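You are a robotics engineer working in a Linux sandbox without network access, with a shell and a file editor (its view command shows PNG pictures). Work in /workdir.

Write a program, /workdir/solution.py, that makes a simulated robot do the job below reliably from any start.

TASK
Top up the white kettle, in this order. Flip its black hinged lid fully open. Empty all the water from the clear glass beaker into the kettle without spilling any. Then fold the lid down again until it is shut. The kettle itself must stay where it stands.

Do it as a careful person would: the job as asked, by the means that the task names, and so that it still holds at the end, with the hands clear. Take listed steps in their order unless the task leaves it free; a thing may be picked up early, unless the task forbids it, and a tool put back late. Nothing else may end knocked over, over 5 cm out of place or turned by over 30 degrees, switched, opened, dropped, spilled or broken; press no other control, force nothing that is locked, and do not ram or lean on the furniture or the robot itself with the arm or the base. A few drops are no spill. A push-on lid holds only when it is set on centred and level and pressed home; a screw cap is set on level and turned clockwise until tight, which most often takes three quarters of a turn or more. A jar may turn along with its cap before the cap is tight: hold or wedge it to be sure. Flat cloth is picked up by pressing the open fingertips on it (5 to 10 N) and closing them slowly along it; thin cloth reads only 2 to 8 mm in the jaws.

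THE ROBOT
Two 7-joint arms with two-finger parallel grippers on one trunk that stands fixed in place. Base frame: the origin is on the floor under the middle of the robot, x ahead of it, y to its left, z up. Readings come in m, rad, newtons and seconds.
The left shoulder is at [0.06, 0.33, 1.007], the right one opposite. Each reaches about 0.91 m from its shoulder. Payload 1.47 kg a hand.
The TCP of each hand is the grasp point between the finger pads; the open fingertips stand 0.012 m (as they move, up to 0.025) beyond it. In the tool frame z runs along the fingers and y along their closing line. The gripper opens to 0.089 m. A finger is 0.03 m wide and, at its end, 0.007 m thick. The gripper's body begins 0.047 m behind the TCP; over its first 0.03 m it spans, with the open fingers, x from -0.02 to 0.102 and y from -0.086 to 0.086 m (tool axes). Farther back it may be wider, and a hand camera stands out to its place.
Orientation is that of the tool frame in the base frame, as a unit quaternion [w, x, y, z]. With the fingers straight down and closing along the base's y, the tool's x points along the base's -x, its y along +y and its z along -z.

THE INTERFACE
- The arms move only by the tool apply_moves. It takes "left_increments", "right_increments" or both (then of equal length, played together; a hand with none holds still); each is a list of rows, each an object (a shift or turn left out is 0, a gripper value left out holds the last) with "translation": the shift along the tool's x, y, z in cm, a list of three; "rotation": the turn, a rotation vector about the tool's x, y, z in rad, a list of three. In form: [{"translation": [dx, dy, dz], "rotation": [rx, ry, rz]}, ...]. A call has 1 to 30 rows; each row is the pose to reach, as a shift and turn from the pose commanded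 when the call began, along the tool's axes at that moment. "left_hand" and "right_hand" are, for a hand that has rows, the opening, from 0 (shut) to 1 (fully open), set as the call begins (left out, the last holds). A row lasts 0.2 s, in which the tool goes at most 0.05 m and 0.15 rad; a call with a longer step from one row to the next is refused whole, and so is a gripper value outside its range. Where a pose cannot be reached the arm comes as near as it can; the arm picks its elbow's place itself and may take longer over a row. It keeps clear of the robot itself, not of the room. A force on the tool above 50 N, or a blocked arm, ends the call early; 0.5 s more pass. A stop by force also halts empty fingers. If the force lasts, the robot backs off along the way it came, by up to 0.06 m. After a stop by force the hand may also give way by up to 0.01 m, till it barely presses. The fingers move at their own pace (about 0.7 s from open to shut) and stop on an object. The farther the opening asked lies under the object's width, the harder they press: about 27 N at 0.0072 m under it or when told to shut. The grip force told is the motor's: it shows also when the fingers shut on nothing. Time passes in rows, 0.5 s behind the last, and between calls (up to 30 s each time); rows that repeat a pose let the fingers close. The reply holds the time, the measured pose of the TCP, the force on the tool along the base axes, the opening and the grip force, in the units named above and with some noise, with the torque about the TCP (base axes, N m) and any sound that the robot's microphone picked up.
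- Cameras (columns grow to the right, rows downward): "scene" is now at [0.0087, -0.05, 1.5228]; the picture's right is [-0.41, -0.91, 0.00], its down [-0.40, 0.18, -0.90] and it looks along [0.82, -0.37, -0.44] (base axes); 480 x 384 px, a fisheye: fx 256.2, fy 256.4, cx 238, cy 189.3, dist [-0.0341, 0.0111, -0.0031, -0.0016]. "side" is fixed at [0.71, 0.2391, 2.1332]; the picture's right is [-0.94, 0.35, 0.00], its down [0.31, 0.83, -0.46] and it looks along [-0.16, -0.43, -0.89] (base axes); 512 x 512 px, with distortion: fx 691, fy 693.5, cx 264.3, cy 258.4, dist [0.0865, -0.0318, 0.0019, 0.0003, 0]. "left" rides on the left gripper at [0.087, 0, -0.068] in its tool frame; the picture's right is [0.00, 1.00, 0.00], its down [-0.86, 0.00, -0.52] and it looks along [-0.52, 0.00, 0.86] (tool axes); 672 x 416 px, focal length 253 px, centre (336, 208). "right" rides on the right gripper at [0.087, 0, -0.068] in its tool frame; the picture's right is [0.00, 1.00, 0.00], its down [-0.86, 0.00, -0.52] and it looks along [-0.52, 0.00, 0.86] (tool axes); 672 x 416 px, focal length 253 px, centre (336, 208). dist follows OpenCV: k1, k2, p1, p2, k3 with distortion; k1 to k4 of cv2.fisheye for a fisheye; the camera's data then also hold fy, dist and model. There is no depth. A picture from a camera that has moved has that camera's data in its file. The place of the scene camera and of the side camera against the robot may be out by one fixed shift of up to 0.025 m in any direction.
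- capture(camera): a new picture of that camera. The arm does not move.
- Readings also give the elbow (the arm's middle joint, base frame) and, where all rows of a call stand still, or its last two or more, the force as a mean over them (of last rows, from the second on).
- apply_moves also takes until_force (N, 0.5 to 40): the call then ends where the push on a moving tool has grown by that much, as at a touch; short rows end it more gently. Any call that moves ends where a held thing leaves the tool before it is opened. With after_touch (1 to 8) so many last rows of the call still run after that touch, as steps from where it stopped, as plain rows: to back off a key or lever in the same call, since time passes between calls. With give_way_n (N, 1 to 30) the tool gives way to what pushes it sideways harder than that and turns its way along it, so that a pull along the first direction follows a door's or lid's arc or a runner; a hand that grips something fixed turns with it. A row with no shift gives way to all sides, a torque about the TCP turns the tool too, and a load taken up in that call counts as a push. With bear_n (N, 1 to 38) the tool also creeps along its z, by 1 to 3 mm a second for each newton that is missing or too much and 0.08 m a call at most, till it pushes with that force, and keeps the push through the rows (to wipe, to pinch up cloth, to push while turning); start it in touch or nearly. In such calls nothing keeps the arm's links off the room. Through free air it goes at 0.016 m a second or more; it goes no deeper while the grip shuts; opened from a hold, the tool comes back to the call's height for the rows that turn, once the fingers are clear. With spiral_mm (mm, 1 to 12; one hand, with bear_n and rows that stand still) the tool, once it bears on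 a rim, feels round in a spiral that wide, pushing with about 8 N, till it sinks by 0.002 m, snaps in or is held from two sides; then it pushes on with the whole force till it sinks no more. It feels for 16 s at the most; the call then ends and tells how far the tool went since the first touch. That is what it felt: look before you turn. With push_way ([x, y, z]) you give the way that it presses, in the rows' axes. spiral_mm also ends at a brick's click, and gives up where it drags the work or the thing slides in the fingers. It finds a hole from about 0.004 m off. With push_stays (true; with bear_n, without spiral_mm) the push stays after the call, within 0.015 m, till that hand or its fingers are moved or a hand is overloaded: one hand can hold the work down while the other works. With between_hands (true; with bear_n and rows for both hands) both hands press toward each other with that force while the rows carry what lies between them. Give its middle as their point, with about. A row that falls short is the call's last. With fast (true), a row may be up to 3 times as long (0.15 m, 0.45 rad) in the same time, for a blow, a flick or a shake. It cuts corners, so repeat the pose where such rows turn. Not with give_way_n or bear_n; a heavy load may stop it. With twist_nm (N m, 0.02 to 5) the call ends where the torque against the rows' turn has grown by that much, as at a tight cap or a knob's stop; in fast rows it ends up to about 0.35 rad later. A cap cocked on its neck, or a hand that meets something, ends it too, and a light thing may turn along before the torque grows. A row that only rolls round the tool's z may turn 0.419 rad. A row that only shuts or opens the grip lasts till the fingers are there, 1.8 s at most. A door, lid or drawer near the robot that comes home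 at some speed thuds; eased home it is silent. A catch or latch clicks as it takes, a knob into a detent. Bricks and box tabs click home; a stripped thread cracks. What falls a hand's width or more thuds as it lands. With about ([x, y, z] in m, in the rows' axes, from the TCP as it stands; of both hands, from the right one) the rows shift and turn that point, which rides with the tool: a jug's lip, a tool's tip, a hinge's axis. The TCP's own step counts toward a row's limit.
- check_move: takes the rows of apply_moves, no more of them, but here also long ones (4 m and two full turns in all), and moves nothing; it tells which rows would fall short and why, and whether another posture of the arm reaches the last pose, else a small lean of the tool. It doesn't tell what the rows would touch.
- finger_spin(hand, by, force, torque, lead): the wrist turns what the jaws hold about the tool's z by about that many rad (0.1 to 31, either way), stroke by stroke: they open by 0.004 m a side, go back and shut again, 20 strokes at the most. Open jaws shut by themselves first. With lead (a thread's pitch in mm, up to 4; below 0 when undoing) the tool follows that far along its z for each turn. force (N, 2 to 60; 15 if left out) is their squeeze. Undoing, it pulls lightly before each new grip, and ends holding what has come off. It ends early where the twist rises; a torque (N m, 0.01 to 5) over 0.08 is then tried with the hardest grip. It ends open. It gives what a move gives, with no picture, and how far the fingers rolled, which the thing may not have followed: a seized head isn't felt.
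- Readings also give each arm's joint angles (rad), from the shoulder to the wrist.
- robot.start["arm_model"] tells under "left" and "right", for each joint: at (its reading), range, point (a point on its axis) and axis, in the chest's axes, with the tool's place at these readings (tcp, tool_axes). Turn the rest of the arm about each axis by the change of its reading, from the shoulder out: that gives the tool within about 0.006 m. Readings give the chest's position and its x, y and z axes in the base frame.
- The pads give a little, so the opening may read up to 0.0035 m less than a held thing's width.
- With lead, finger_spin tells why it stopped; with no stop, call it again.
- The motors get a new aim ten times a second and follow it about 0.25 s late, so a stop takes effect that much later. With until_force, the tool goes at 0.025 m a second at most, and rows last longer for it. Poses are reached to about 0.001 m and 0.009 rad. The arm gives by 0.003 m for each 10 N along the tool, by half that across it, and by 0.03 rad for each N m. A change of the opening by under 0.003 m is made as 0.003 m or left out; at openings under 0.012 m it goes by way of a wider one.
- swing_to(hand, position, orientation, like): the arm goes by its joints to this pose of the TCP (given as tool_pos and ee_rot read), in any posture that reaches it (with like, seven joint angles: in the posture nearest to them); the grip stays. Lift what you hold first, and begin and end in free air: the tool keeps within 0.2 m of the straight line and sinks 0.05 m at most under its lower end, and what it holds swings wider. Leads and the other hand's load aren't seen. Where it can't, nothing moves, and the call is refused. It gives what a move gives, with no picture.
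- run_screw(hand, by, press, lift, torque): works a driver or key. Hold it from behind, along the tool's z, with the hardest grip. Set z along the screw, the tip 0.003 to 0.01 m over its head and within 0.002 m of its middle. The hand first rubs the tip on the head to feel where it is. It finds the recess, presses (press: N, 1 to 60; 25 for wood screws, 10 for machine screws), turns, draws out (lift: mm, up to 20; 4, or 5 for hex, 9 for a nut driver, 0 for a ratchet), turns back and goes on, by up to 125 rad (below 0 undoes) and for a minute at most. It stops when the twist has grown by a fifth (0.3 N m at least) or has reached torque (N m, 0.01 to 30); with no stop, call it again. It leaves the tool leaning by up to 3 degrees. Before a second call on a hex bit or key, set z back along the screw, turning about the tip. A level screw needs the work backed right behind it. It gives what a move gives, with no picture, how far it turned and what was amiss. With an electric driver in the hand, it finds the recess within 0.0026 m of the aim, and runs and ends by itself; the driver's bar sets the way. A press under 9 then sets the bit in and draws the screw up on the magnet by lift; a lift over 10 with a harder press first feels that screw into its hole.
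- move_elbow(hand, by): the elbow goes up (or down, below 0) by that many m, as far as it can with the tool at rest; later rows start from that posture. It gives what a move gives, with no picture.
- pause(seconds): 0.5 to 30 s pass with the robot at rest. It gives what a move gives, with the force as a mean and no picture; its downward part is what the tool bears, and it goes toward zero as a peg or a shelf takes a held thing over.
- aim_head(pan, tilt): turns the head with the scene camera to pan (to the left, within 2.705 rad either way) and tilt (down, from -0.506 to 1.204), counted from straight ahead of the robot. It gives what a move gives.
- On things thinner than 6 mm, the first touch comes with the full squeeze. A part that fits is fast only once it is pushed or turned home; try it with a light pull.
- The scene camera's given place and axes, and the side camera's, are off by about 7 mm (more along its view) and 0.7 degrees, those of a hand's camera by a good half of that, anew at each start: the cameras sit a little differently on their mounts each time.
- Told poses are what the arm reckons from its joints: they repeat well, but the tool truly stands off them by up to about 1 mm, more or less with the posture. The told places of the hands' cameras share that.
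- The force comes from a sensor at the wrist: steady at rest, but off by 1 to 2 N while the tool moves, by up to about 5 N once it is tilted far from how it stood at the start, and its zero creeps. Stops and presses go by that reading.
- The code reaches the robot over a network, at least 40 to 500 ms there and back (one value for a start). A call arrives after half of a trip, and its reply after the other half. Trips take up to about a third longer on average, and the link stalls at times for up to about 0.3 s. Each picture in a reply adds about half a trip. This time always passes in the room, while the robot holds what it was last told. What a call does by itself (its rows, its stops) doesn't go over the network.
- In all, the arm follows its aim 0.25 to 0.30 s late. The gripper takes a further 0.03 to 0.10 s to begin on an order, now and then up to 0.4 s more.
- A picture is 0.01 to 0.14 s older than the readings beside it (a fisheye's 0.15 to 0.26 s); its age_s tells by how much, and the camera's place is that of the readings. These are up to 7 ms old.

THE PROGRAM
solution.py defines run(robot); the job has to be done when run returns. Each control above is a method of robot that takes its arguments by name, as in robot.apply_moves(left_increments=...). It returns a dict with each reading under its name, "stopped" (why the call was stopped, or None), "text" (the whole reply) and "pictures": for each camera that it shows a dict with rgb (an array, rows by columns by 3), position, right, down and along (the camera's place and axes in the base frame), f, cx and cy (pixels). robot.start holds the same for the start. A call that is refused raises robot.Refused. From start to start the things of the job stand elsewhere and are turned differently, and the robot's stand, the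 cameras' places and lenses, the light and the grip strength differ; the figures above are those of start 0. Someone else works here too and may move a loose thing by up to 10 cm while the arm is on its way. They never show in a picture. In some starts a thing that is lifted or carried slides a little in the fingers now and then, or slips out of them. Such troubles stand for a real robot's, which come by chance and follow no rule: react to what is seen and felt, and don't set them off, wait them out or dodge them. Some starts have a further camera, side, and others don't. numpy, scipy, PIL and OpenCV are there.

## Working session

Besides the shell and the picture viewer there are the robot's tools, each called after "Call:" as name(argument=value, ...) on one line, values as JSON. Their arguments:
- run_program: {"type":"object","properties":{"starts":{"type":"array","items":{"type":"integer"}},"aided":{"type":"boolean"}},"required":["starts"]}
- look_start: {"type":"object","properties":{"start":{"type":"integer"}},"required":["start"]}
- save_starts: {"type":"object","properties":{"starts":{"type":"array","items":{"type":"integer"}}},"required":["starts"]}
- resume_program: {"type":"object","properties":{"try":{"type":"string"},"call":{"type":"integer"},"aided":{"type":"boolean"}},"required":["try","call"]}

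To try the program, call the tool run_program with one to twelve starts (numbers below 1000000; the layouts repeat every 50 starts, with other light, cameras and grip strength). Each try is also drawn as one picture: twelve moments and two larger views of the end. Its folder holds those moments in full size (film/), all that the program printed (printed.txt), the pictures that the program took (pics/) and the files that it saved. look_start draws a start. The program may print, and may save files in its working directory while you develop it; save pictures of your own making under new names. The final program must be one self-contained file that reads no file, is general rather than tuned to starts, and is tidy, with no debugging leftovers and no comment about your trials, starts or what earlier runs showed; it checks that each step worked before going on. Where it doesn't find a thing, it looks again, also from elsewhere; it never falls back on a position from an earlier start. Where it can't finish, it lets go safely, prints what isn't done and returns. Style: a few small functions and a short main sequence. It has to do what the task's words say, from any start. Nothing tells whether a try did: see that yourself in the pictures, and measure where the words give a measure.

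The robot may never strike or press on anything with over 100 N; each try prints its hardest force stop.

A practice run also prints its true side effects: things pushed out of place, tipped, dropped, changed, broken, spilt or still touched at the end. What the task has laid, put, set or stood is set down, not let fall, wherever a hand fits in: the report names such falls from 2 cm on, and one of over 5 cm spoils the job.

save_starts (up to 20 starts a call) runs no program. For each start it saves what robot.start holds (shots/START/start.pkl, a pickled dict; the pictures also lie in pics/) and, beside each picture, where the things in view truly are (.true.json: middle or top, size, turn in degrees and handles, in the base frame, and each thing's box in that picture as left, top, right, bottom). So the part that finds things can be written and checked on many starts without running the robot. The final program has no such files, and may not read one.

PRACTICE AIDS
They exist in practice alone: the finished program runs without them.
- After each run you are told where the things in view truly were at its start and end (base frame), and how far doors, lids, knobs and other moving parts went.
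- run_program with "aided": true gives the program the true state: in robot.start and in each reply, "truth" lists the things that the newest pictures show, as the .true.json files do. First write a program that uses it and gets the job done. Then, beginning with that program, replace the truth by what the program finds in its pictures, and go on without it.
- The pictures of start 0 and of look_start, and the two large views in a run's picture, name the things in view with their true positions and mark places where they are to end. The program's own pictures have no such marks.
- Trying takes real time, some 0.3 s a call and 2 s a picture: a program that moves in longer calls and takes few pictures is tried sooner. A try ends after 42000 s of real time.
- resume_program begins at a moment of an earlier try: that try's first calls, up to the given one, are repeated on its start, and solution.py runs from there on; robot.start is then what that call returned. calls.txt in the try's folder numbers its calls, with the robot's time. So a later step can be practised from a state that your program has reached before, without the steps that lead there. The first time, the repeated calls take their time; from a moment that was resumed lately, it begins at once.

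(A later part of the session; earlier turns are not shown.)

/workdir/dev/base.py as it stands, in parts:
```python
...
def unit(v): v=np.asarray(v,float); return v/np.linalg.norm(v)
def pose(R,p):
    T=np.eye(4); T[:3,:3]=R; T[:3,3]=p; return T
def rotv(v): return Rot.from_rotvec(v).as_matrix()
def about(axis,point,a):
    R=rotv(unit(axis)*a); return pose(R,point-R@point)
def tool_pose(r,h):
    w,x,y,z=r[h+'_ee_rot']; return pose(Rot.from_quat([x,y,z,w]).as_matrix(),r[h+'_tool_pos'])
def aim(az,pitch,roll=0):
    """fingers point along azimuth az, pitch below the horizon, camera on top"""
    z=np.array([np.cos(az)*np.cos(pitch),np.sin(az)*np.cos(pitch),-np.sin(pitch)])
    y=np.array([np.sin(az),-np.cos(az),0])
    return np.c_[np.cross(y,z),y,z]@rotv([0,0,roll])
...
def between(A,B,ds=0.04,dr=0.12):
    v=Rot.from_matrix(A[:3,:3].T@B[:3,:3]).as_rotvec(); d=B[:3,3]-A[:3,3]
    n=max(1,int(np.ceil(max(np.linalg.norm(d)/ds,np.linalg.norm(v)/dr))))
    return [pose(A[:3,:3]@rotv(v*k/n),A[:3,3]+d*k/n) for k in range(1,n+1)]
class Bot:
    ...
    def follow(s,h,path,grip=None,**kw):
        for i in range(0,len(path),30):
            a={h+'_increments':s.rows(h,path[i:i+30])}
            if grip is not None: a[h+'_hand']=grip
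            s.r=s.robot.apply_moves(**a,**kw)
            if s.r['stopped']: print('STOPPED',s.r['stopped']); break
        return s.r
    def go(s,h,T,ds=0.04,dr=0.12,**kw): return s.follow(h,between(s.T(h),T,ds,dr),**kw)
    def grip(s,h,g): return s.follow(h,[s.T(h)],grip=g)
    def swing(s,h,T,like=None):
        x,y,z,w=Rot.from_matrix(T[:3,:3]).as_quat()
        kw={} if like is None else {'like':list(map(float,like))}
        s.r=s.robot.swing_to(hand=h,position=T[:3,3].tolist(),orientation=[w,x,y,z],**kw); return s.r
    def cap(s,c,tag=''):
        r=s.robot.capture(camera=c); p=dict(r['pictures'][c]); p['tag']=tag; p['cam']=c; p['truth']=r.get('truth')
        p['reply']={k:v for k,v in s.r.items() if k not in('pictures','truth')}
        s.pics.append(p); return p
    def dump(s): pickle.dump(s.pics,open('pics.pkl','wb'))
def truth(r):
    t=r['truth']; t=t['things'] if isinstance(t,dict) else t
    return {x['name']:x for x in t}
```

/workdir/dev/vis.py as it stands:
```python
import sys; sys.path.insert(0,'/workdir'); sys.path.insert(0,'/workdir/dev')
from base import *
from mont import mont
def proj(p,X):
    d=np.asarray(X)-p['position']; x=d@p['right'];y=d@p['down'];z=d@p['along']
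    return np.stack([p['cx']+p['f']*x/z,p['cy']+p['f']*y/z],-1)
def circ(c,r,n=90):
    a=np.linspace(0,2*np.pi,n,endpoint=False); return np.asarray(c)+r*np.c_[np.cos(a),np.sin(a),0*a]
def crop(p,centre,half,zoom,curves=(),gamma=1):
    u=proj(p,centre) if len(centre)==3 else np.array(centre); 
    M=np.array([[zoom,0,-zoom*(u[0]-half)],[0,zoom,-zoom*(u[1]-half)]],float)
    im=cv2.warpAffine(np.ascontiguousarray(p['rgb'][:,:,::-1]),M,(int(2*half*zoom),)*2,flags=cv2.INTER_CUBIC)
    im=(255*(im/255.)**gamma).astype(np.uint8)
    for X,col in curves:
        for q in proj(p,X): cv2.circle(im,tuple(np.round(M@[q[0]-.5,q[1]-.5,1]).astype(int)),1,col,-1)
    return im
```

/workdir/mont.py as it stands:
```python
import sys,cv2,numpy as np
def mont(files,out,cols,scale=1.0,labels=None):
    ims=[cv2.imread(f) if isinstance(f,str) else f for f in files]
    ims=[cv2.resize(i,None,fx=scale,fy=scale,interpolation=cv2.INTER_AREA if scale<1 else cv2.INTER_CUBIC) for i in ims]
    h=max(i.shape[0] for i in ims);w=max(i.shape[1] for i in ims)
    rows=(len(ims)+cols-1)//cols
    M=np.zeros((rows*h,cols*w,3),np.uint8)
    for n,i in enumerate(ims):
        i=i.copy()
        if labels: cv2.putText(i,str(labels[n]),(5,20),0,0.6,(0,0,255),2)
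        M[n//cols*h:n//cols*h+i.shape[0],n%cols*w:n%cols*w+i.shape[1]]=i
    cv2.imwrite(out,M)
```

View /workdir/v/a.png

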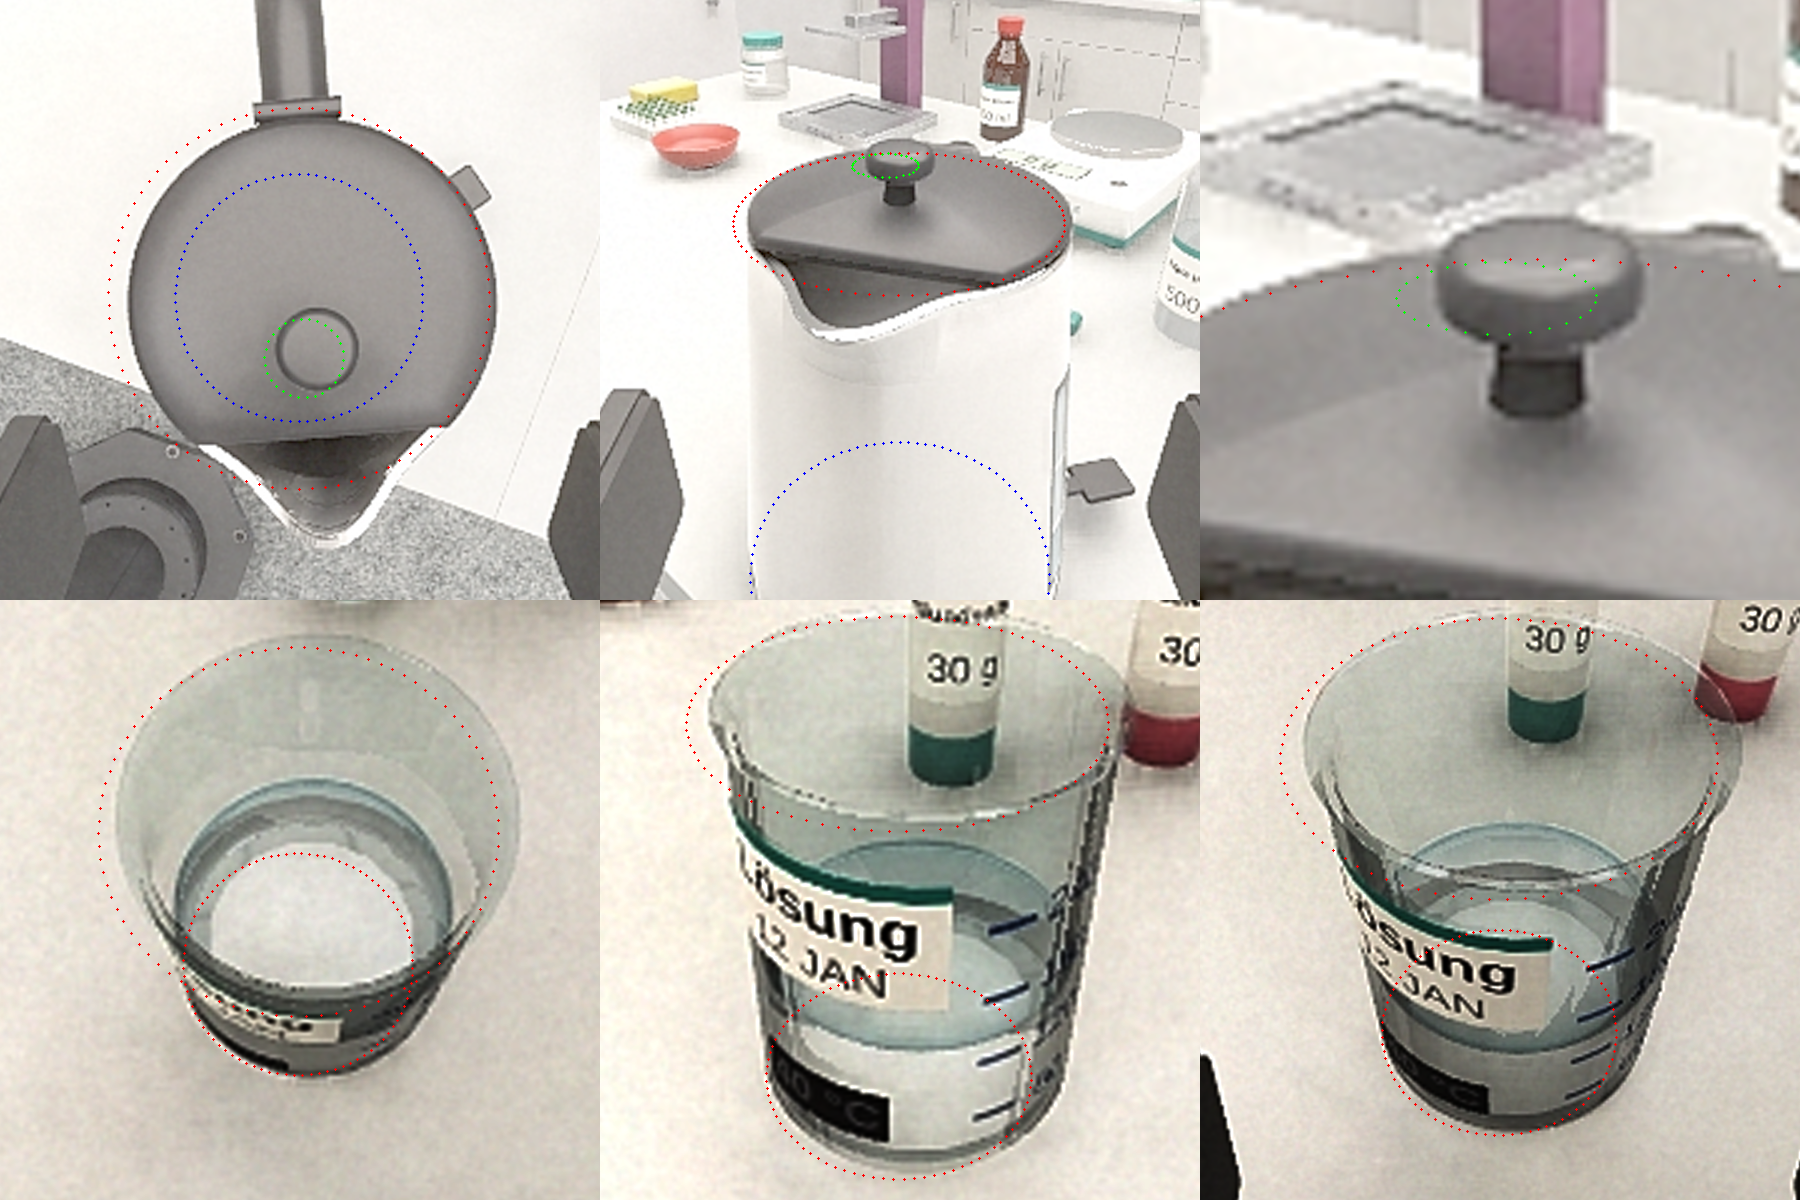

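```bash
cd /workdir; cat >> dev/vis.py <<'E'
import json,glob
def shot(s):
    d=pickle.load(open(f'/workdir/shots/{s}/start.pkl','rb')); T={}
    for f in glob.glob(f'/workdir/shots/{s}/pics/*.true.json'):
        for t in json.load(open(f))['things']: T[t['name']]=t
    return d,T
E
python3 - <<'E'
import sys; sys.path.insert(0,'dev')
from vis import *
A=[]
for s in range(40):
    d,T=shot(s); l=T['kettle lid'];k=T['kettle']; R=rotv([0,0,np.radians(k['yaw'])]); c=np.array(l['centre'])
    A.append(np.r_[(np.array(l['pivot'])-c)@R,(np.array(l['handles'][0])-c)@R,(np.array(k['centre'])-c)@R,(np.array(k['handles'][0])-c)@R])
print(np.mean(A,0).round(4).reshape(4,3)); print(np.std(A,0).round(4))
print(shot(15)[1]['kettle switch'],shot(15)[1]['kettle lid'])
E
cat > dev/e2.py <<'E'
def run(robot):
    b=Bot(robot); T=truth(robot.start); d=np.radians; h='left'
    L=T['kettle lid']; lid=np.array(L['centre']); piv=np.array(L['pivot']); kn=np.array(L['handles'][0])
    yaw=d(T['kettle']['yaw']); ax=np.array([-np.sin(yaw),np.cos(yaw),0])
    def rep(tag):
        r=robot.pause(seconds=0.5); b.r=r
        t=truth(robot.capture(camera='side')) if tag.endswith('*') else {}
        print(tag,r['time_s'],'F',r[h+'_wrist_force'],'M',r[h+'_wrist_torque'],'open',r[h+'_opening'],r[h+'_finger_force'],r[h+'_joint angles'],t.get('kettle lid',{}).get('now'),t.get('kettle lid',{}).get('centre'),t.get('kettle',{}).get('centre'),[x for x in r['text'].split('\n') if 'sound' in x or 'hear' in x])
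    R=aim(yaw+np.pi,d(70))
    G=pose(R,kn-R@[-0.004,0,0.019])
    pre=G.copy(); pre[:3,3]-=0.06*R[:,2]; hi=pre.copy(); hi[2,3]=1.28
    b.swing(h,hi); b.go(h,pre,grip=0.55); b.cap(h); b.go(h,G,ds=0.015); rep('at'); b.cap(h)
    b.grip(h,0.15); rep('grip'); b.cap(h)
    P=lambda a: about(ax,piv,d(a))@G
    for a in [2,4,7,10,15,20,30]:
        r=b.go(h,P(a),dr=0.04); print('   ',r[h+'_wrist_force'],[x for x in r['text'].split('\n') if 'sound' in x or 'hear' in x]); rep(f'a{a}')
    b.grip(h,0.55); rep('released*'); robot.pause(seconds=3); rep('later*'); b.cap(h)
    b.grip(h,0.15); rep('regrip*')
    for a in [40,50,60,70,75,80,82]:
        r=b.go(h,P(a),dr=0.04); print('   ',r[h+'_wrist_force'],[x for x in r['text'].split('\n') if 'sound' in x or 'hear' in x]); rep(f'a{a}')
    rep('open*'); b.grip(h,0.55); rep('released*'); robot.pause(seconds=3); rep('later*'); b.cap(h)
    Q=P(82); Q[:3,3]-=0.05*Q[:3,2]; b.go(h,Q); b.cap(h); b.cap('scene')
    b.dump()
E
cat dev/base.py dev/e2.py > solution.py
```

```text
[[ 0.0582 -0.0005  0.    ]
 [-0.0162 -0.0005  0.023 ]
 [ 0.0281 -0.0006 -0.101 ]
 [ 0.1217 -0.0005 -0.086 ]]
[0.0004 0.0004 0.     0.0004 0.0004 0.     0.0004 0.0005 0.     0.0005
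 0.0006 0.    ]
{'name': 'kettle switch', 'centre': [0.534, 0.052, 0.922], 'handles': [[0.53, 0.055, 0.926]], 'moves': 'turns', 'axis': [-0.53, -0.85, 0.0], 'pivot': [0.568, 0.031, 0.922], 'now': -0.0, 'shut_open': [0.0, 14.0], 'box': [156, 178, 176, 205]} {'name': 'kettle lid', 'centre': [0.626, -0.009, 1.099], 'handles': [[0.64, -0.001, 1.122]], 'moves': 'turns', 'axis': [0.47, -0.88, 0.0], 'pivot': [0.575, -0.036, 1.099], 'now': -0.0, 'shut_open': [0.0, 82.0], 'box': [0, 284, 114, 353]}
```

Call:
run_program(starts=[7], aided=true)

```text
start 7: the program crashed; ended at 0 s after 1 calls; force stops 0; side effects: none; picture: runs/005_start7/film.png
truly, at the start (base frame, m): kettle lid middle [0.584, 0.022, 1.099], turned to -0.0 degrees (shut 0.0, open 82.0); glass beaker middle [0.742, -0.189, 0.946], turned 64.0 degrees; kettle middle [0.557, 0.031, 0.998], turned 162.0 degrees
truly, at the end (base frame, m): kettle lid middle [0.584, 0.022, 1.099], turned to -0.0 degrees (shut 0.0, open 82.0); glass beaker middle [0.742, -0.189, 0.946], turned 64.0 degrees; kettle middle [0.557, 0.031, 0.998], turned 162.0 degrees
truly, parts that move: kettle lid turns from 0 (shut) to 82 (open) degrees: -0 at the start, -0 to -0 on the way, -0 at the end
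Traceback (most recent call last):
  File "solution.py", line 62, in run
    b.swing(h,hi); b.go(h,pre,grip=0.55); b.cap(h); b.go(h,G,ds=0.015); rep('at'); b.cap(h)
    ~~~~~~~^^^^^^
  File "solution.py", line 42, in swing
    s.r=s.robot.swing_to(hand=h,position=T[:3,3].tolist(),orientation=[w,x,y,z],**kw); return s.r
        ~~~~~~~~~~~~~~~~^^^^^^^^^^^^^^^^^^^^^^^^^^^^^^^^^^^^^^^^^^^^^^^^^^^^^^^^^^^^^
Refused: it found no way there; nothing moved
```

```bash
cd /workdir; cat > dev/kin.py <<'E'
class Chain:
    def __init__(s,start,h):
        m=start['arm_model'][h]; C=np.array(start['chest axes']).T; c=np.array(start['chest position'])
        s.at=np.array(m['at']); s.axis=np.array([unit(a) for a in m['axis']])@C.T; s.point=np.array(m['point'])@C.T+c
        s.lo,s.hi=np.array(m['range']).T
        s.tool=pose(Rot.from_matrix(C@np.array(m['tool_axes']).T).as_matrix(),C@m['tcp']+c)
        s.K=np.array([np.cross(np.eye(3),a) for a in s.axis])
    def fk(s,q):
        n=len(q); R=np.tile(np.eye(3),(n,1,1)); t=np.zeros((n,3)); A=[];P=[]
        for j in range(7):
            A.append(R@s.axis[j]); P.append(R@s.point[j]+t)
            a=(q[:,j]-s.at[j])[:,None,None]
            R=R@(np.eye(3)+np.sin(a)*s.K[j]+(1-np.cos(a))*(s.K[j]@s.K[j]))
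            t=P[-1]-R@s.point[j]
        return R@s.tool[:3,:3],R@s.tool[:3,3]+t,np.stack(A,1),np.stack(P,1)
    def ik(s,T,q,its=30):
        q=q.copy()
        for i in range(its+1):
            R,p,A,P=s.fk(q)
            e=np.c_[T[:,:3,3]-p,0.3*Rot.from_matrix(T[:,:3,:3]@R.transpose(0,2,1)).as_rotvec()]
            if i==its: break
            J=np.concatenate([np.cross(A,p[:,None]-P),0.3*A],2)
            dq=(J@np.linalg.solve(J.transpose(0,2,1)@J+4e-4*np.eye(6),e[...,None]))[...,0]
            dq*=np.minimum(1,0.5/(np.abs(dq).max(1,keepdims=True)+1e-9))
            q=np.clip(q+dq,s.lo,s.hi)
        return q,np.linalg.norm(e,axis=1)
E
python3 - <<'E'
import sys; sys.path.insert(0,'dev')
from vis import *
exec(open('dev/kin.py').read())
P=pickle.load(open('runs/004_start0/pics.pkl','rb'))
d,T=shot(0); c=Chain(d,'right')
for p in P:
    r=p['reply']; q=np.array([r['right_joint angles']]); R,t,A,PP=c.fk(q)
    print((t[0]-r['right_tool_pos']).round(4),Rot.from_matrix(R[0].T@tool_pose(r,'right')[:3,:3]).magnitude().round(4),(PP[0,3]).round(3),r['right_elbow'],PP[0,4].round(3))
d,T=shot(7); dd=np.radians
L=T['kettle lid']; kn=np.array(L['handles'][0]); yaw=dd(T['kettle']['yaw'])
for h in ('left','right'):
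  c=Chain(d,h)
  for pt in (80,70,60,50):
    R=aim(yaw+np.pi,dd(pt)); G=pose(R,kn-R@[-0.004,0,0.019]); H=G.copy(); H[:3,3]-=0.06*R[:,2]; H[2,3]=1.28
    q,e=c.ik(np.array([G,H]),np.array([[0,0,0,1.5,0,1,0.]]*2)); print(h,pt,e.round(4),q.round(2).tolist())
E
```

```text
Traceback (most recent call last):
  File "<stdin>", line 8, in <module>
AttributeError: 'float' object has no attribute 'round'
```

```bash
cd /workdir; cat > /tmp/t.py <<'E'
import sys; sys.path.insert(0,'dev')
from vis import *
exec(open('dev/kin.py').read())
P=pickle.load(open('runs/004_start0/pics.pkl','rb'))
d,T=shot(0); c=Chain(d,'right')
for p in P:
    r=p['reply']; q=np.array([r['right_joint angles']]); R,t,A,PP=c.fk(q)
    print((t[0]-r['right_tool_pos']).round(4),round(Rot.from_matrix(R[0].T@tool_pose(r,'right')[:3,:3]).magnitude(),4),(PP[0,3]).round(3),r['right_elbow'],PP[0,4].round(3))
d,T=shot(7); dd=np.radians
L=T['kettle lid']; kn=np.array(L['handles'][0]); yaw=dd(T['kettle']['yaw'])
for h in ('left','right'):
  c=Chain(d,h)
  for pt in (80,70,60,50):
    R=aim(yaw+np.pi,dd(pt)); G=pose(R,kn-R@[-0.004,0,0.019]); H=G.copy(); H[:3,3]-=0.06*R[:,2]; H[2,3]=1.28
    q,e=c.ik(np.array([G,H]),np.array([[0,0,0,1.5,0,1,0.]]*2)); print(h,pt,e.round(4),q.round(2).tolist())
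E
python3 /tmp/t.py
```

```text
[ 0.0003 -0.0004 -0.0004] 0.0013 [ 0.054 -0.335  1.305] [0.0539, -0.335, 1.3052] [ 0.354 -0.226  1.451]
[0.0005 0.     0.    ] 0.0016 [ 0.053 -0.335  1.305] [0.0531, -0.3349, 1.305] [ 0.378 -0.216  1.369]
[ 0.0002 -0.0005  0.0003] 0.0021 [ 0.049 -0.373  1.301] [0.0479, -0.373, 1.301] [ 0.398 -0.338  1.319]
[0.0002 0.     0.0005] 0.0032 [-0.065 -0.164  1.22 ] [-0.0639, -0.1639, 1.22] [ 0.275 -0.081  1.246]
[-0.      0.0006  0.0002] 0.0028 [ 0.094 -0.346  1.302] [0.093, -0.346, 1.3019] [ 0.316 -0.414  1.04 ]
[ 0.0003  0.0005 -0.0009] 0.0035 [ 0.156 -0.355  1.288] [0.156, -0.3551, 1.288] [ 0.495 -0.439  1.324]
[-0.     -0.0001 -0.0007] 0.0018 [ 0.163 -0.357  1.285] [0.1631, -0.357, 1.285] [ 0.479 -0.424  1.147]
[0.0005 0.0001 0.0006] 0.0012 [ 0.217 -0.472  1.217] [0.2172, -0.4721, 1.2159] [ 0.44  -0.402  0.955]
[0.0001 0.0002 0.0007] 0.0006 [ 0.219 -0.455  1.225] [0.219, -0.4548, 1.225] [ 0.472 -0.407  0.987]
left 80 [0.    0.066] [[0.35, 0.49, 0.32, 0.95, -0.2, 1.56, 0.3], [0.26, 0.5, 0.69, 0.69, -0.44, 1.86, 0.42]]
left 70 [0.    0.005] [[0.31, 0.26, 0.3, 1.35, -0.18, 1.22, 0.31], [0.51, 0.58, 0.22, 0.4, -0.25, 1.83, 0.25]]
left 60 [0. 0.] [[0.27, 0.1, 0.31, 1.63, -0.2, 0.92, 0.34], [0.31, 0.15, 0.33, 1.15, -0.21, 1.35, 0.31]]
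left 50 [0. 0.] [[0.22, -0.01, 0.35, 1.85, -0.27, 0.63, 0.41], [0.26, -0.07, 0.33, 1.51, -0.18, 1.03, 0.32]]
right 80 [0.004 0.09 ] [[0.58, 0.8, 0.23, 0.4, -0.33, 1.85, 0.94], [0.41, 0.44, 0.45, 0.8, -0.36, 1.79, 1.06]]
right 70 [0.     0.0591] [[0.46, 0.52, 0.4, 0.95, -0.5, 1.55, 1.08], [0.75, 0.77, 0.49, 0.14, -0.81, 2.06, 0.95]]
right 60 [0.     0.0193] [[0.41, 0.39, 0.46, 1.21, -0.65, 1.37, 1.2], [0.8, 0.73, 0.27, 0.22, -0.74, 1.92, 0.93]]
right 50 [0. 0.] [[0.34, 0.31, 0.55, 1.4, -0.84, 1.26, 1.34], [0.58, 0.48, 0.61, 0.75, -0.98, 1.73, 1.14]]
```

```bash
cd /workdir; python3 - <<'E'
s=open('dev/e2.py').read()
s=s.replace("d(70))","d(60))").replace("[-0.004,0,0.019]","[-0.005,0,0.019]")
s=s.replace("P=lambda a: about(ax,piv,d(a))@G","P=lambda a: about(ax,piv,d(a))@about(ax,kn,-0.35*d(a))@G")
open('dev/e2.py','w').write(s)
E
cat dev/base.py dev/e2.py > solution.py
```

```text
(no output)
```

Call:
run_program(starts=[7], aided=true)

```text
start 7: the program ran to its end; ended at 71 s after 59 calls; force stops 0; side effects: none; picture: runs/006_start7/film.png
truly, at the start (base frame, m): kettle lid middle [0.584, 0.022, 1.099], turned to -0.0 degrees (shut 0.0, open 82.0); glass beaker middle [0.742, -0.189, 0.946], turned 64.0 degrees; kettle middle [0.557, 0.031, 0.998], turned 162.0 degrees
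truly, at the end (base frame, m): kettle lid middle [0.584, 0.021, 1.102], turned to 2.8 degrees (shut 0.0, open 82.0); glass beaker middle [0.742, -0.189, 0.946], turned 64.0 degrees; kettle middle [0.558, 0.03, 0.998], turned 162.0 degrees; kettle switch middle [0.566, 0.129, 0.922], turned to 0.0 degrees (shut 0.0, open 14.0); ointment spatula middle [0.77, -0.02, 0.908], turned 95.0 degrees; test weight middle [0.74, 0.28, 0.932], turned 90.0 degrees
truly, parts that move: kettle lid turns from 0 (shut) to 82 (open) degrees: -0 at the start, -0 to 31.6 on the way, 2.8 at the end; kettle switch turns from 0 (shut) to 14 (open) degrees: -0 at the start, -0 to -0 on the way, 0 at the end; compounding scale tare key slides from 0 (shut) to 2 (open) mm: -0 at the start, -0 to -0 on the way, -0 at the end
69, 0.695, 0.41] None None None []
    [-0.8, 0.6, -2.5] []
a20 26.2 F [0.0, 1.3, -0.8] M [-0.13, 0.07, -0.22] open 0.024 27.4 [0.689, -0.072, -0.112, 1.881, -0.323, 0.621, 0.452] None None None []
    [1.1, 1.9, -1.0] []
a30 28.9 F [1.9, 1.3, 0.9] M [-0.14, -0.03, -0.18] open 0.024 26.9 [0.667, -0.152, -0.091, 2.004, -0.461, 0.478, 0.576] None None None []
released* 31.6 F [0.1, 0.0, -0.1] M [0.0, 0.0, 0.0] open 0.0489 0.0 [0.667, -0.15, -0.091, 2.004, -0.459, 0.478, 0.574] 2.8 [0.584, 0.021, 1.102] [0.558, 0.03, 0.998] []
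later* 37.0 F [-0.1, 0.0, -0.3] M [-0.01, -0.05, 0.01] open 0.0489 0.1 [0.667, -0.15, -0.091, 2.004, -0.459, 0.478, 0.574] 2.8 [0.584, 0.021, 1.102] [0.558, 0.03, 0.998] []
regrip* 40.4 F [0.1, -0.1, -0.1] M [0.0, -0.01, 0.01] open 0.0135 0.1 [0.667, -0.15, -0.091, 2.004, -0.459, 0.478, 0.574] 2.8 [0.584, 0.021, 1.102] [0.558, 0.03, 0.998] []
    [0.3, 0.2, 0.0] []
a40 43.5 F [0.1, 0.0, 0.1] M [0.0, 0.02, -0.01] open 0.0135 0.1 [0.609, -0.215, -0.049, 2.103, -0.641, 0.354, 0.74] None None None []
    [-0.2, 0.0, 0.0] []
a50 46.1 F [-0.2, -0.2, 0.1] M [0.01, -0.01, 0.04] open 0.0135 0.2 [0.492, -0.274, 0.03, 2.19, -0.894, 0.229, 0.983] None None None []
    [-0.1, 0.1, 0.1] []
a60 48.8 F [0.0, 0.0, 0.0] M [0.0, 0.0, 0.01] open 0.0135 0.0 [0.351, -0.325, 0.124, 2.232, -1.269, 0.133, 1.356] None None None []
    [-0.1, 0.2, 0.3] []
a70 51.4 F [-0.1, 0.0, 0.1] M [0.0, 0.0, 0.01] open 0.0135 0.1 [0.255, -0.372, 0.211, 2.227, -1.848, 0.119, 1.962] None None None []
    [-0.6, -0.1, 0.1] []
a75 53.9 F [-0.3, 0.0, 0.0] M [0.0, -0.01, 0.01] open 0.0135 0.0 [0.311, -0.393, 0.187, 2.246, -2.033, 0.169, 2.142] None None None []
    [-0.3, -0.2, 0.1] []
a80 56.3 F [-0.3, -0.3, 0.1] M [0.01, 0.0, 0.05] open 0.0135 0.2 [0.38, -0.419, 0.155, 2.286, -2.201, 0.243, 2.313] None None None []
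    [0.1, 0.1, -0.1] []
a82 58.6 F [-0.4, 0.1, -0.1] M [-0.01, -0.03, 0.0] open 0.0135 0.1 [0.396, -0.433, 0.154, 2.306, -2.236, 0.269, 2.346] None None None []
open* 59.9 F [-0.2, 0.2, -0.1] M [-0.01, -0.03, -0.02] open 0.0135 0.1 [0.396, -0.433, 0.154, 2.306, -2.236, 0.269, 2.346] 2.8 [0.584, 0.021, 1.102] [0.558, 0.03, 0.998] []
released* 63.0 F [0.1, 0.2, 0.0] M [0.0, -0.01, -0.03] open 0.0489 0.1 [0.401, -0.433, 0.152, 2.307, -2.251, 0.279, 2.356] 2.8 [0.584, 0.021, 1.102] [0.558, 0.03, 0.998] []
later* 68.4 F [0.0, 0.1, 0.1] M [0.01, 0.01, -0.01] open 0.0489 0.0 [0.401, -0.433, 0.152, 2.307, -2.251, 0.279, 2.356] 2.8 [0.584, 0.021, 1.102] [0.558, 0.03, 0.998] []
```

```bash
cd /workdir; head -14 runs/006_start7/printed.txt | cut -c1-150; python3 -c "
from mont import *
import pickle
P=pickle.load(open('runs/006_start7/pics.pkl','rb'))
mont([p['rgb'][:,:,::-1] for p in P[:4]],'v/a.png',2,1,list(range(len(P))))
"; cat runs/006_start7/calls.txt | head -20 | cut -c1-200
```

```text
at 8.7 F [-0.1, -0.2, -0.1] M [0.03, -0.01, 0.03] open 0.0489 0.2 [0.684, 0.103, -0.124, 1.62, -0.143, 0.922, 0.307] None None None []
grip 11.8 F [1.0, 0.7, 0.2] M [0.15, -0.11, 0.23] open 0.024 26.7 [0.684, 0.103, -0.124, 1.62, -0.145, 0.92, 0.307] None None None []
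    [2.5, 0.6, -5.0] []
a2 14.4 F [-0.4, 0.2, 0.1] M [0.07, 0.09, 0.04] open 0.024 27.0 [0.686, 0.08, -0.124, 1.649, -0.154, 0.881, 0.316] None None None []
    [4.0, -1.4, 1.4] []
a4 16.7 F [3.2, -0.7, 0.9] M [-0.22, 0.06, -0.08] open 0.024 27.2 [0.688, 0.07, -0.124, 1.672, -0.164, 0.857, 0.326] None None None []
    [3.8, -1.6, 0.0] []
a7 18.9 F [3.0, -1.4, 0.4] M [0.09, -0.14, 0.11] open 0.024 26.9 [0.691, 0.03, -0.122, 1.731, -0.197, 0.798, 0.353] None None None []
    [0.4, -1.2, -1.4] []
a10 21.2 F [-1.9, -1.6, -1.4] M [0.12, -0.01, 0.06] open 0.024 27.0 [0.691, 0.012, -0.12, 1.749, -0.213, 0.78, 0.363] None None None []
    [-2.2, -0.6, -3.1] []
a15 23.7 F [-2.1, 0.2, -2.8] M [-0.15, 0.08, -0.14] open 0.024 27.1 [0.693, -0.031, -0.117, 1.82, -0.269, 0.695, 0.41] None None None []
    [-0.8, 0.6, -2.5] []
a20 26.2 F [0.0, 1.3, -0.8] M [-0.13, 0.07, -0.22] open 0.024 27.4 [0.689, -0.072, -0.112, 1.881, -0.323, 0.621, 0.452] None None None []
1 3.8 s swing_to
2 5.2 s apply_moves
3 5.5 s capture
4 7.4 s apply_moves
5 8.7 s pause
6 9.0 s capture
7 10.5 s apply_moves
8 11.8 s pause
9 12.0 s capture
10 13.2 s apply_moves
11 14.4 s pause
12 15.4 s apply_moves
13 16.7 s pause
14 17.7 s apply_moves
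15 18.9 s pause
16 20.0 s apply_moves
17 21.2 s pause
18 22.5 s apply_moves
19 23.7 s pause
20 24.9 s apply_moves
```

View /workdir/v/a.png

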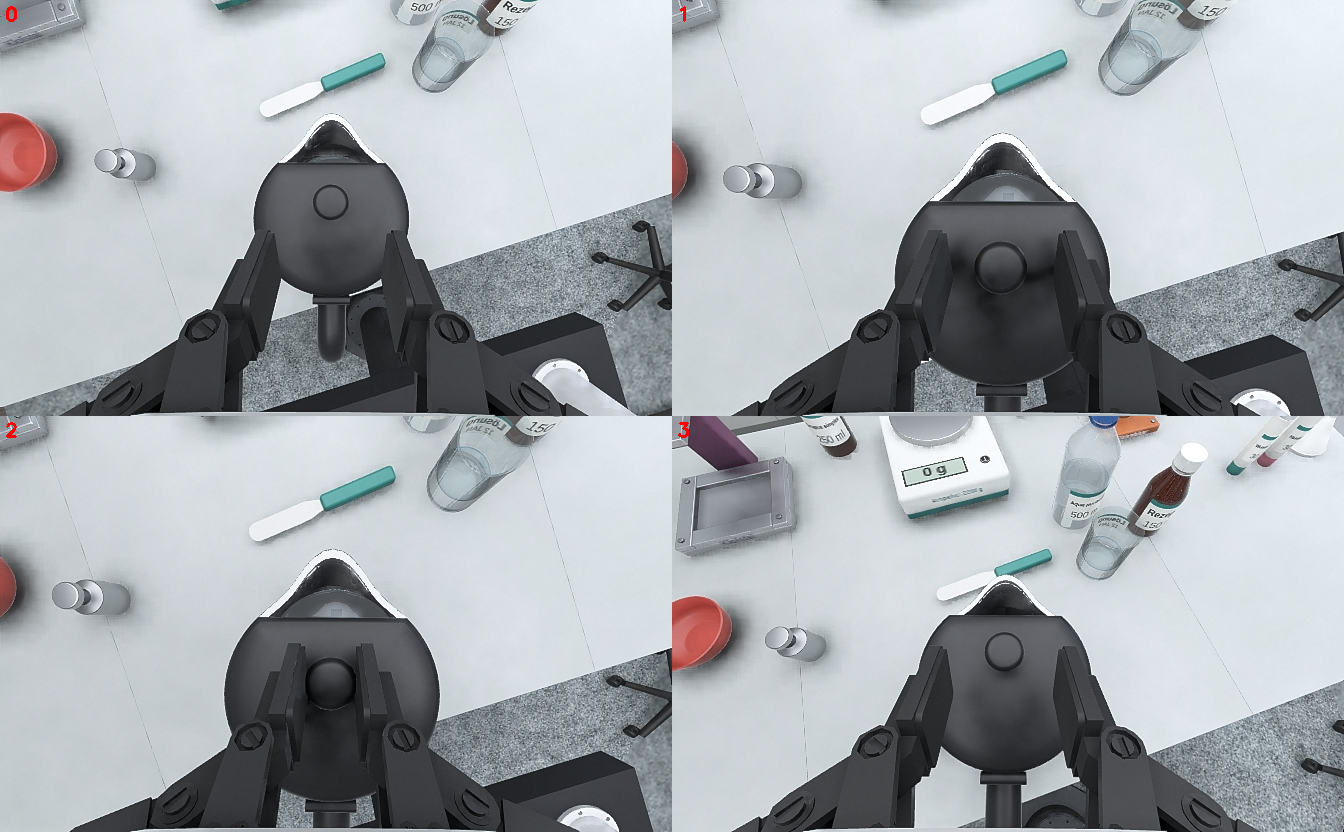

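```bash
cd /workdir; python3 - <<'E'
s=open('dev/e2.py').read()
i=s.index("    b.swing(h,hi)")
s=s[:i]+'''    b.swing(h,hi); b.go(h,pre,grip=0.55); b.go(h,G,ds=0.015)
    b.grip(h,0.15); rep('grip')
    P=lambda a: about(ax,piv,d(a))@about(ax,kn,-0.35*d(a))@G
    now=0
    for a in [82,76,70,64,58,50,40]:
        r=b.follow(h,[P(x) for x in np.linspace(now,a,int(abs(a-now)/4)+2)[1:]]); print([x for x in r['text'].split('\\n')[20:]]); rep(f'a{a}*')
        b.grip(h,0.55); robot.pause(seconds=3); rep('released*'); b.cap(h)
        now=truth(robot.capture(camera='side'))['kettle lid']['now']
        if a==82:
            Q=P(82); Q[:3,3]+=[-0.03,0,0.05]; b.go(h,Q); b.cap(h); b.cap('scene')
        if now<20: break
        b.go(h,P(now)); b.grip(h,0.15)
    b.go(h,P(now)); b.grip(h,0.15); rep('regrip*')
    for a in [2,1,0,-1]:
        r=b.go(h,P(a)); print([x for x in r['text'].split('\\n')[20:]]); rep(f'a{a}*')
    b.grip(h,0.55); rep('end*')
    b.dump()
'''
s=s.replace("r[h+'_joint angles'],","")
open('dev/e2.py','w').write(s)
E
cat dev/base.py dev/e2.py > solution.py
```

```text
(no output)
```

Call:
run_program(starts=[7], aided=true)

```text
start 7: the program ran to its end; ended at 73 s after 58 calls; force stops 0; side effects: none; picture: runs/007_start7/film.png
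truly, at the start (base frame, m): kettle lid middle [0.584, 0.022, 1.099], turned to -0.0 degrees (shut 0.0, open 82.0); glass beaker middle [0.742, -0.189, 0.946], turned 64.0 degrees; kettle middle [0.557, 0.031, 0.998], turned 162.0 degrees
truly, at the end (base frame, m): kettle lid middle [0.584, 0.021, 1.099], turned to -0.0 degrees (shut 0.0, open 82.0); glass beaker middle [0.742, -0.189, 0.946], turned 64.0 degrees; kettle middle [0.557, 0.03, 0.998], turned 162.0 degrees; kettle switch middle [0.565, 0.129, 0.922], turned to 0.0 degrees (shut 0.0, open 14.0); ointment spatula middle [0.77, -0.02, 0.908], turned 95.0 degrees; lid middle [0.85, -0.19, 1.073], turned -90.0 degrees; test weight middle [0.74, 0.28, 0.932], turned 90.0 degrees; purified water bottle middle [0.85, -0.19, 0.989], turned -90.0 degrees; lid middle [0.79, -0.3, 1.028], turned -90.0 degrees; brown medicine bottle middle [0.79, -0.3, 0.966], turned -90.0 degrees; compounding scale tare key middle [0.96, -0.062, 0.955], slid to -0.0 (shut 0.0, open 0.002)
truly, parts that move: kettle lid turns from 0 (shut) to 82 (open) degrees: -0 at the start, -0 to 81.8 on the way, -0 at the end; kettle switch turns from 0 (shut) to 14 (open) degrees: -0 at the start, -0 to -0 on the way, 0 at the end; compounding scale tare key slides from 0 (shut) to 2 (open) mm: -0 at the start, -0 to -0 on the way, -0 at the end
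grip 9.8 F [1.6, 1.0, 0.0] M [-0.09, 0.03, -0.18] open 0.024 27.4 None None None []
['head pan, tilt: [0.288, 0.387]']
a82* 17.0 F [-0.3, 0.5, 3.2] M [0.03, -0.07, 0.05] open 0.024 27.0 81.7 [0.536, 0.036, 1.156] [0.556, 0.03, 0.998] []
released* 24.6 F [-0.3, 0.1, -0.1] M [-0.01, -0.03, 0.01] open 0.0489 0.0 81.8 [0.536, 0.036, 1.156] [0.556, 0.03, 0.998] []
['head pan, tilt: [0.288, 0.387]']
a76* 32.8 F [-0.9, -1.2, 2.6] M [0.03, -0.07, 0.2] open 0.024 25.3 75.0 [0.542, 0.034, 1.155] [0.556, 0.03, 0.998] []
released* 39.6 F [-0.3, -0.2, 0.0] M [-0.01, -0.02, 0.04] open 0.0489 0.1 75.0 [0.542, 0.034, 1.155] [0.556, 0.03, 0.998] []
['head pan, tilt: [0.288, 0.387]']
a70* 45.6 F [-0.6, -0.8, -0.1] M [-0.03, -0.03, 0.2] open 0.024 25.3 69.5 [0.547, 0.032, 1.153] [0.556, 0.03, 0.998] []
released* 52.3 F [-0.4, 0.0, 0.0] M [0.0, -0.02, 0.03] open 0.0489 0.0 2.8 [0.583, 0.021, 1.102] [0.556, 0.03, 0.998] []
regrip* 58.3 F [0.2, -1.3, 0.0] M [0.16, -0.04, 0.23] open 0.024 25.2 2.9 [0.583, 0.021, 1.102] [0.556, 0.03, 0.998] []
['head pan, tilt: [0.288, 0.387]']
a2* 61.0 F [-3.4, 1.4, 0.6] M [-0.19, 0.14, 0.02] open 0.024 24.6 2.5 [0.583, 0.021, 1.101] [0.556, 0.03, 0.998] []
['head pan, tilt: [0.288, 0.387]']
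a1* 63.7 F [-3.4, 0.9, 2.6] M [-0.09, 0.13, 0.09] open 0.024 24.8 2.2 [0.584, 0.021, 1.101] [0.557, 0.03, 0.998] []
['head pan, tilt: [0.288, 0.387]']
a0* 66.3 F [-3.6, 1.8, 4.6] M [-0.1, 0.16, -0.02] open 0.024 25.1 1.1 [0.584, 0.021, 1.1] [0.557, 0.03, 0.998] []
['head pan, tilt: [0.288, 0.387]', 'heard: click']
a-1* 69.2 F [-4.0, 1.8, 5.5] M [0.21, -0.05, -0.03] open 0.024 25.5 -0.0 [0.584, 0.021, 1.099] [0.557, 0.03, 0.998] []
end* 72.7 F [-0.1, -0.1, -0.1] M [0.03, -0.01, 0.01] open 0.0489 0.1 -0.0 [0.584, 0.021, 1.099] [0.557, 0.03, 0.998] []
```

```bash
cd /workdir; cat > /tmp/t.py <<'E'
import sys; sys.path.insert(0,'dev')
from vis import *
exec(open('dev/kin.py').read())
P=pickle.load(open('runs/004_start0/pics.pkl','rb'))
d,T=shot(0); c=Chain(d,'right')
R=[d]+[p['reply'] for p in P]
for a,b in zip(R,R[1:]):
    q=np.array([a['right_joint angles']])
    for X in between(tool_pose(a,'right'),tool_pose(b,'right'),0.01,0.03): q,e=c.ik(X[None],q,3)
    print(q[0].round(2),np.round(b['right_joint angles'],2),e.round(3))
d,T=shot(7); c=Chain(d,'left'); dd=np.radians
L=T['kettle lid']; piv=np.array(L['pivot']); kn=np.array(L['handles'][0]); yaw=dd(T['kettle']['yaw']); ax=np.array([-np.sin(yaw),np.cos(yaw),0])
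R=aim(yaw+np.pi,dd(60)); G=pose(R,kn-R@[-0.005,0,0.019]); q=np.array([[0.684, 0.103, -0.124, 1.62, -0.143, 0.922, 0.307]])
for a in range(0,83,2):
    q,e=c.ik((about(ax,piv,dd(a))@about(ax,kn,-0.35*dd(a))@G)[None],q,3)
    if a in(30,50,60,70,82): print(a,q.round(2))
E
python3 /tmp/t.py
```

```text
[ 0.42 -0.2  -0.07  1.57 -0.02  1.16  0.01] [ 0.4  -0.2  -0.04  1.57 -0.01  1.16  0.  ] [0.]
[ 0.4  -0.21 -0.04  1.82 -0.01  0.99  0.  ] [ 0.39 -0.2  -0.04  1.81 -0.01  1.    0.  ] [0.]
[ 0.59 -0.26 -0.51  1.97  0.71  0.98 -1.27] [ 0.64 -0.27 -0.55  1.97  0.69  0.97 -1.26] [0.]
[-0.71 -0.85  1.07  2.19  0.    0.61  0.86] [-0.7  -0.84  1.07  2.19 -0.02  0.6   0.88] [0.]
[-0.11 -0.06 -0.21  2.69 -1.08 -1.31  0.43] [-0.02 -0.06 -0.29  2.69 -1.08 -1.31  0.43] [0.]
[-0.03  0.8  -1.04  0.57 -2.13 -1.34  2.77] [-0.27  0.16  0.03  1.53  0.06  0.76 -0.11] [0.054]
[-0.3   0.19  0.09  2.01  0.21  0.08 -0.24] [-0.3   0.19  0.09  2.01  0.21  0.08 -0.25] [0.]
[-0.84  0.62  0.69  2.26 -0.01 -1.01 -0.38] [-0.91  0.65  0.77  2.26  0.01 -1.01 -0.45] [0.]
[-0.85  0.61  0.74  2.14  0.16 -0.72 -0.5 ] [-0.84  0.61  0.73  2.14  0.15 -0.72 -0.49] [0.]
30 [[ 0.67 -0.15 -0.1   2.   -0.46  0.48  0.58]]
50 [[ 0.5  -0.27  0.02  2.19 -0.9   0.23  0.99]]
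60 [[ 0.32 -0.33  0.15  2.23 -1.28  0.12  1.37]]
70 [[ 0.23 -0.37  0.23  2.23 -1.83  0.11  1.94]]
82 [[ 0.38 -0.43  0.17  2.3  -2.25  0.27  2.37]]
```

```bash
cd /workdir; python3 - <<'E'
import sys; sys.path.insert(0,'dev')
from vis import *
P=pickle.load(open('runs/007_start7/pics.pkl','rb'))
lid=np.array([0.583,0.021,1.096])
C=[(circ(lid,0.053),(0,0,255))]
import glob
f=sorted(glob.glob('runs/007_start7/pics/*side.png'))[2]
s=cv2.imread(f)[150:380,130:360]
ims=[crop(P[1],lid,150,2,C,.6),cv2.resize(s,(600,600),interpolation=cv2.INTER_CUBIC),cv2.resize(P[2]['rgb'][200:384,200:384,::-1],(600,600),interpolation=cv2.INTER_CUBIC)]
mont(ims,'v/a.png',3)
E
```

```text
(no output)
```

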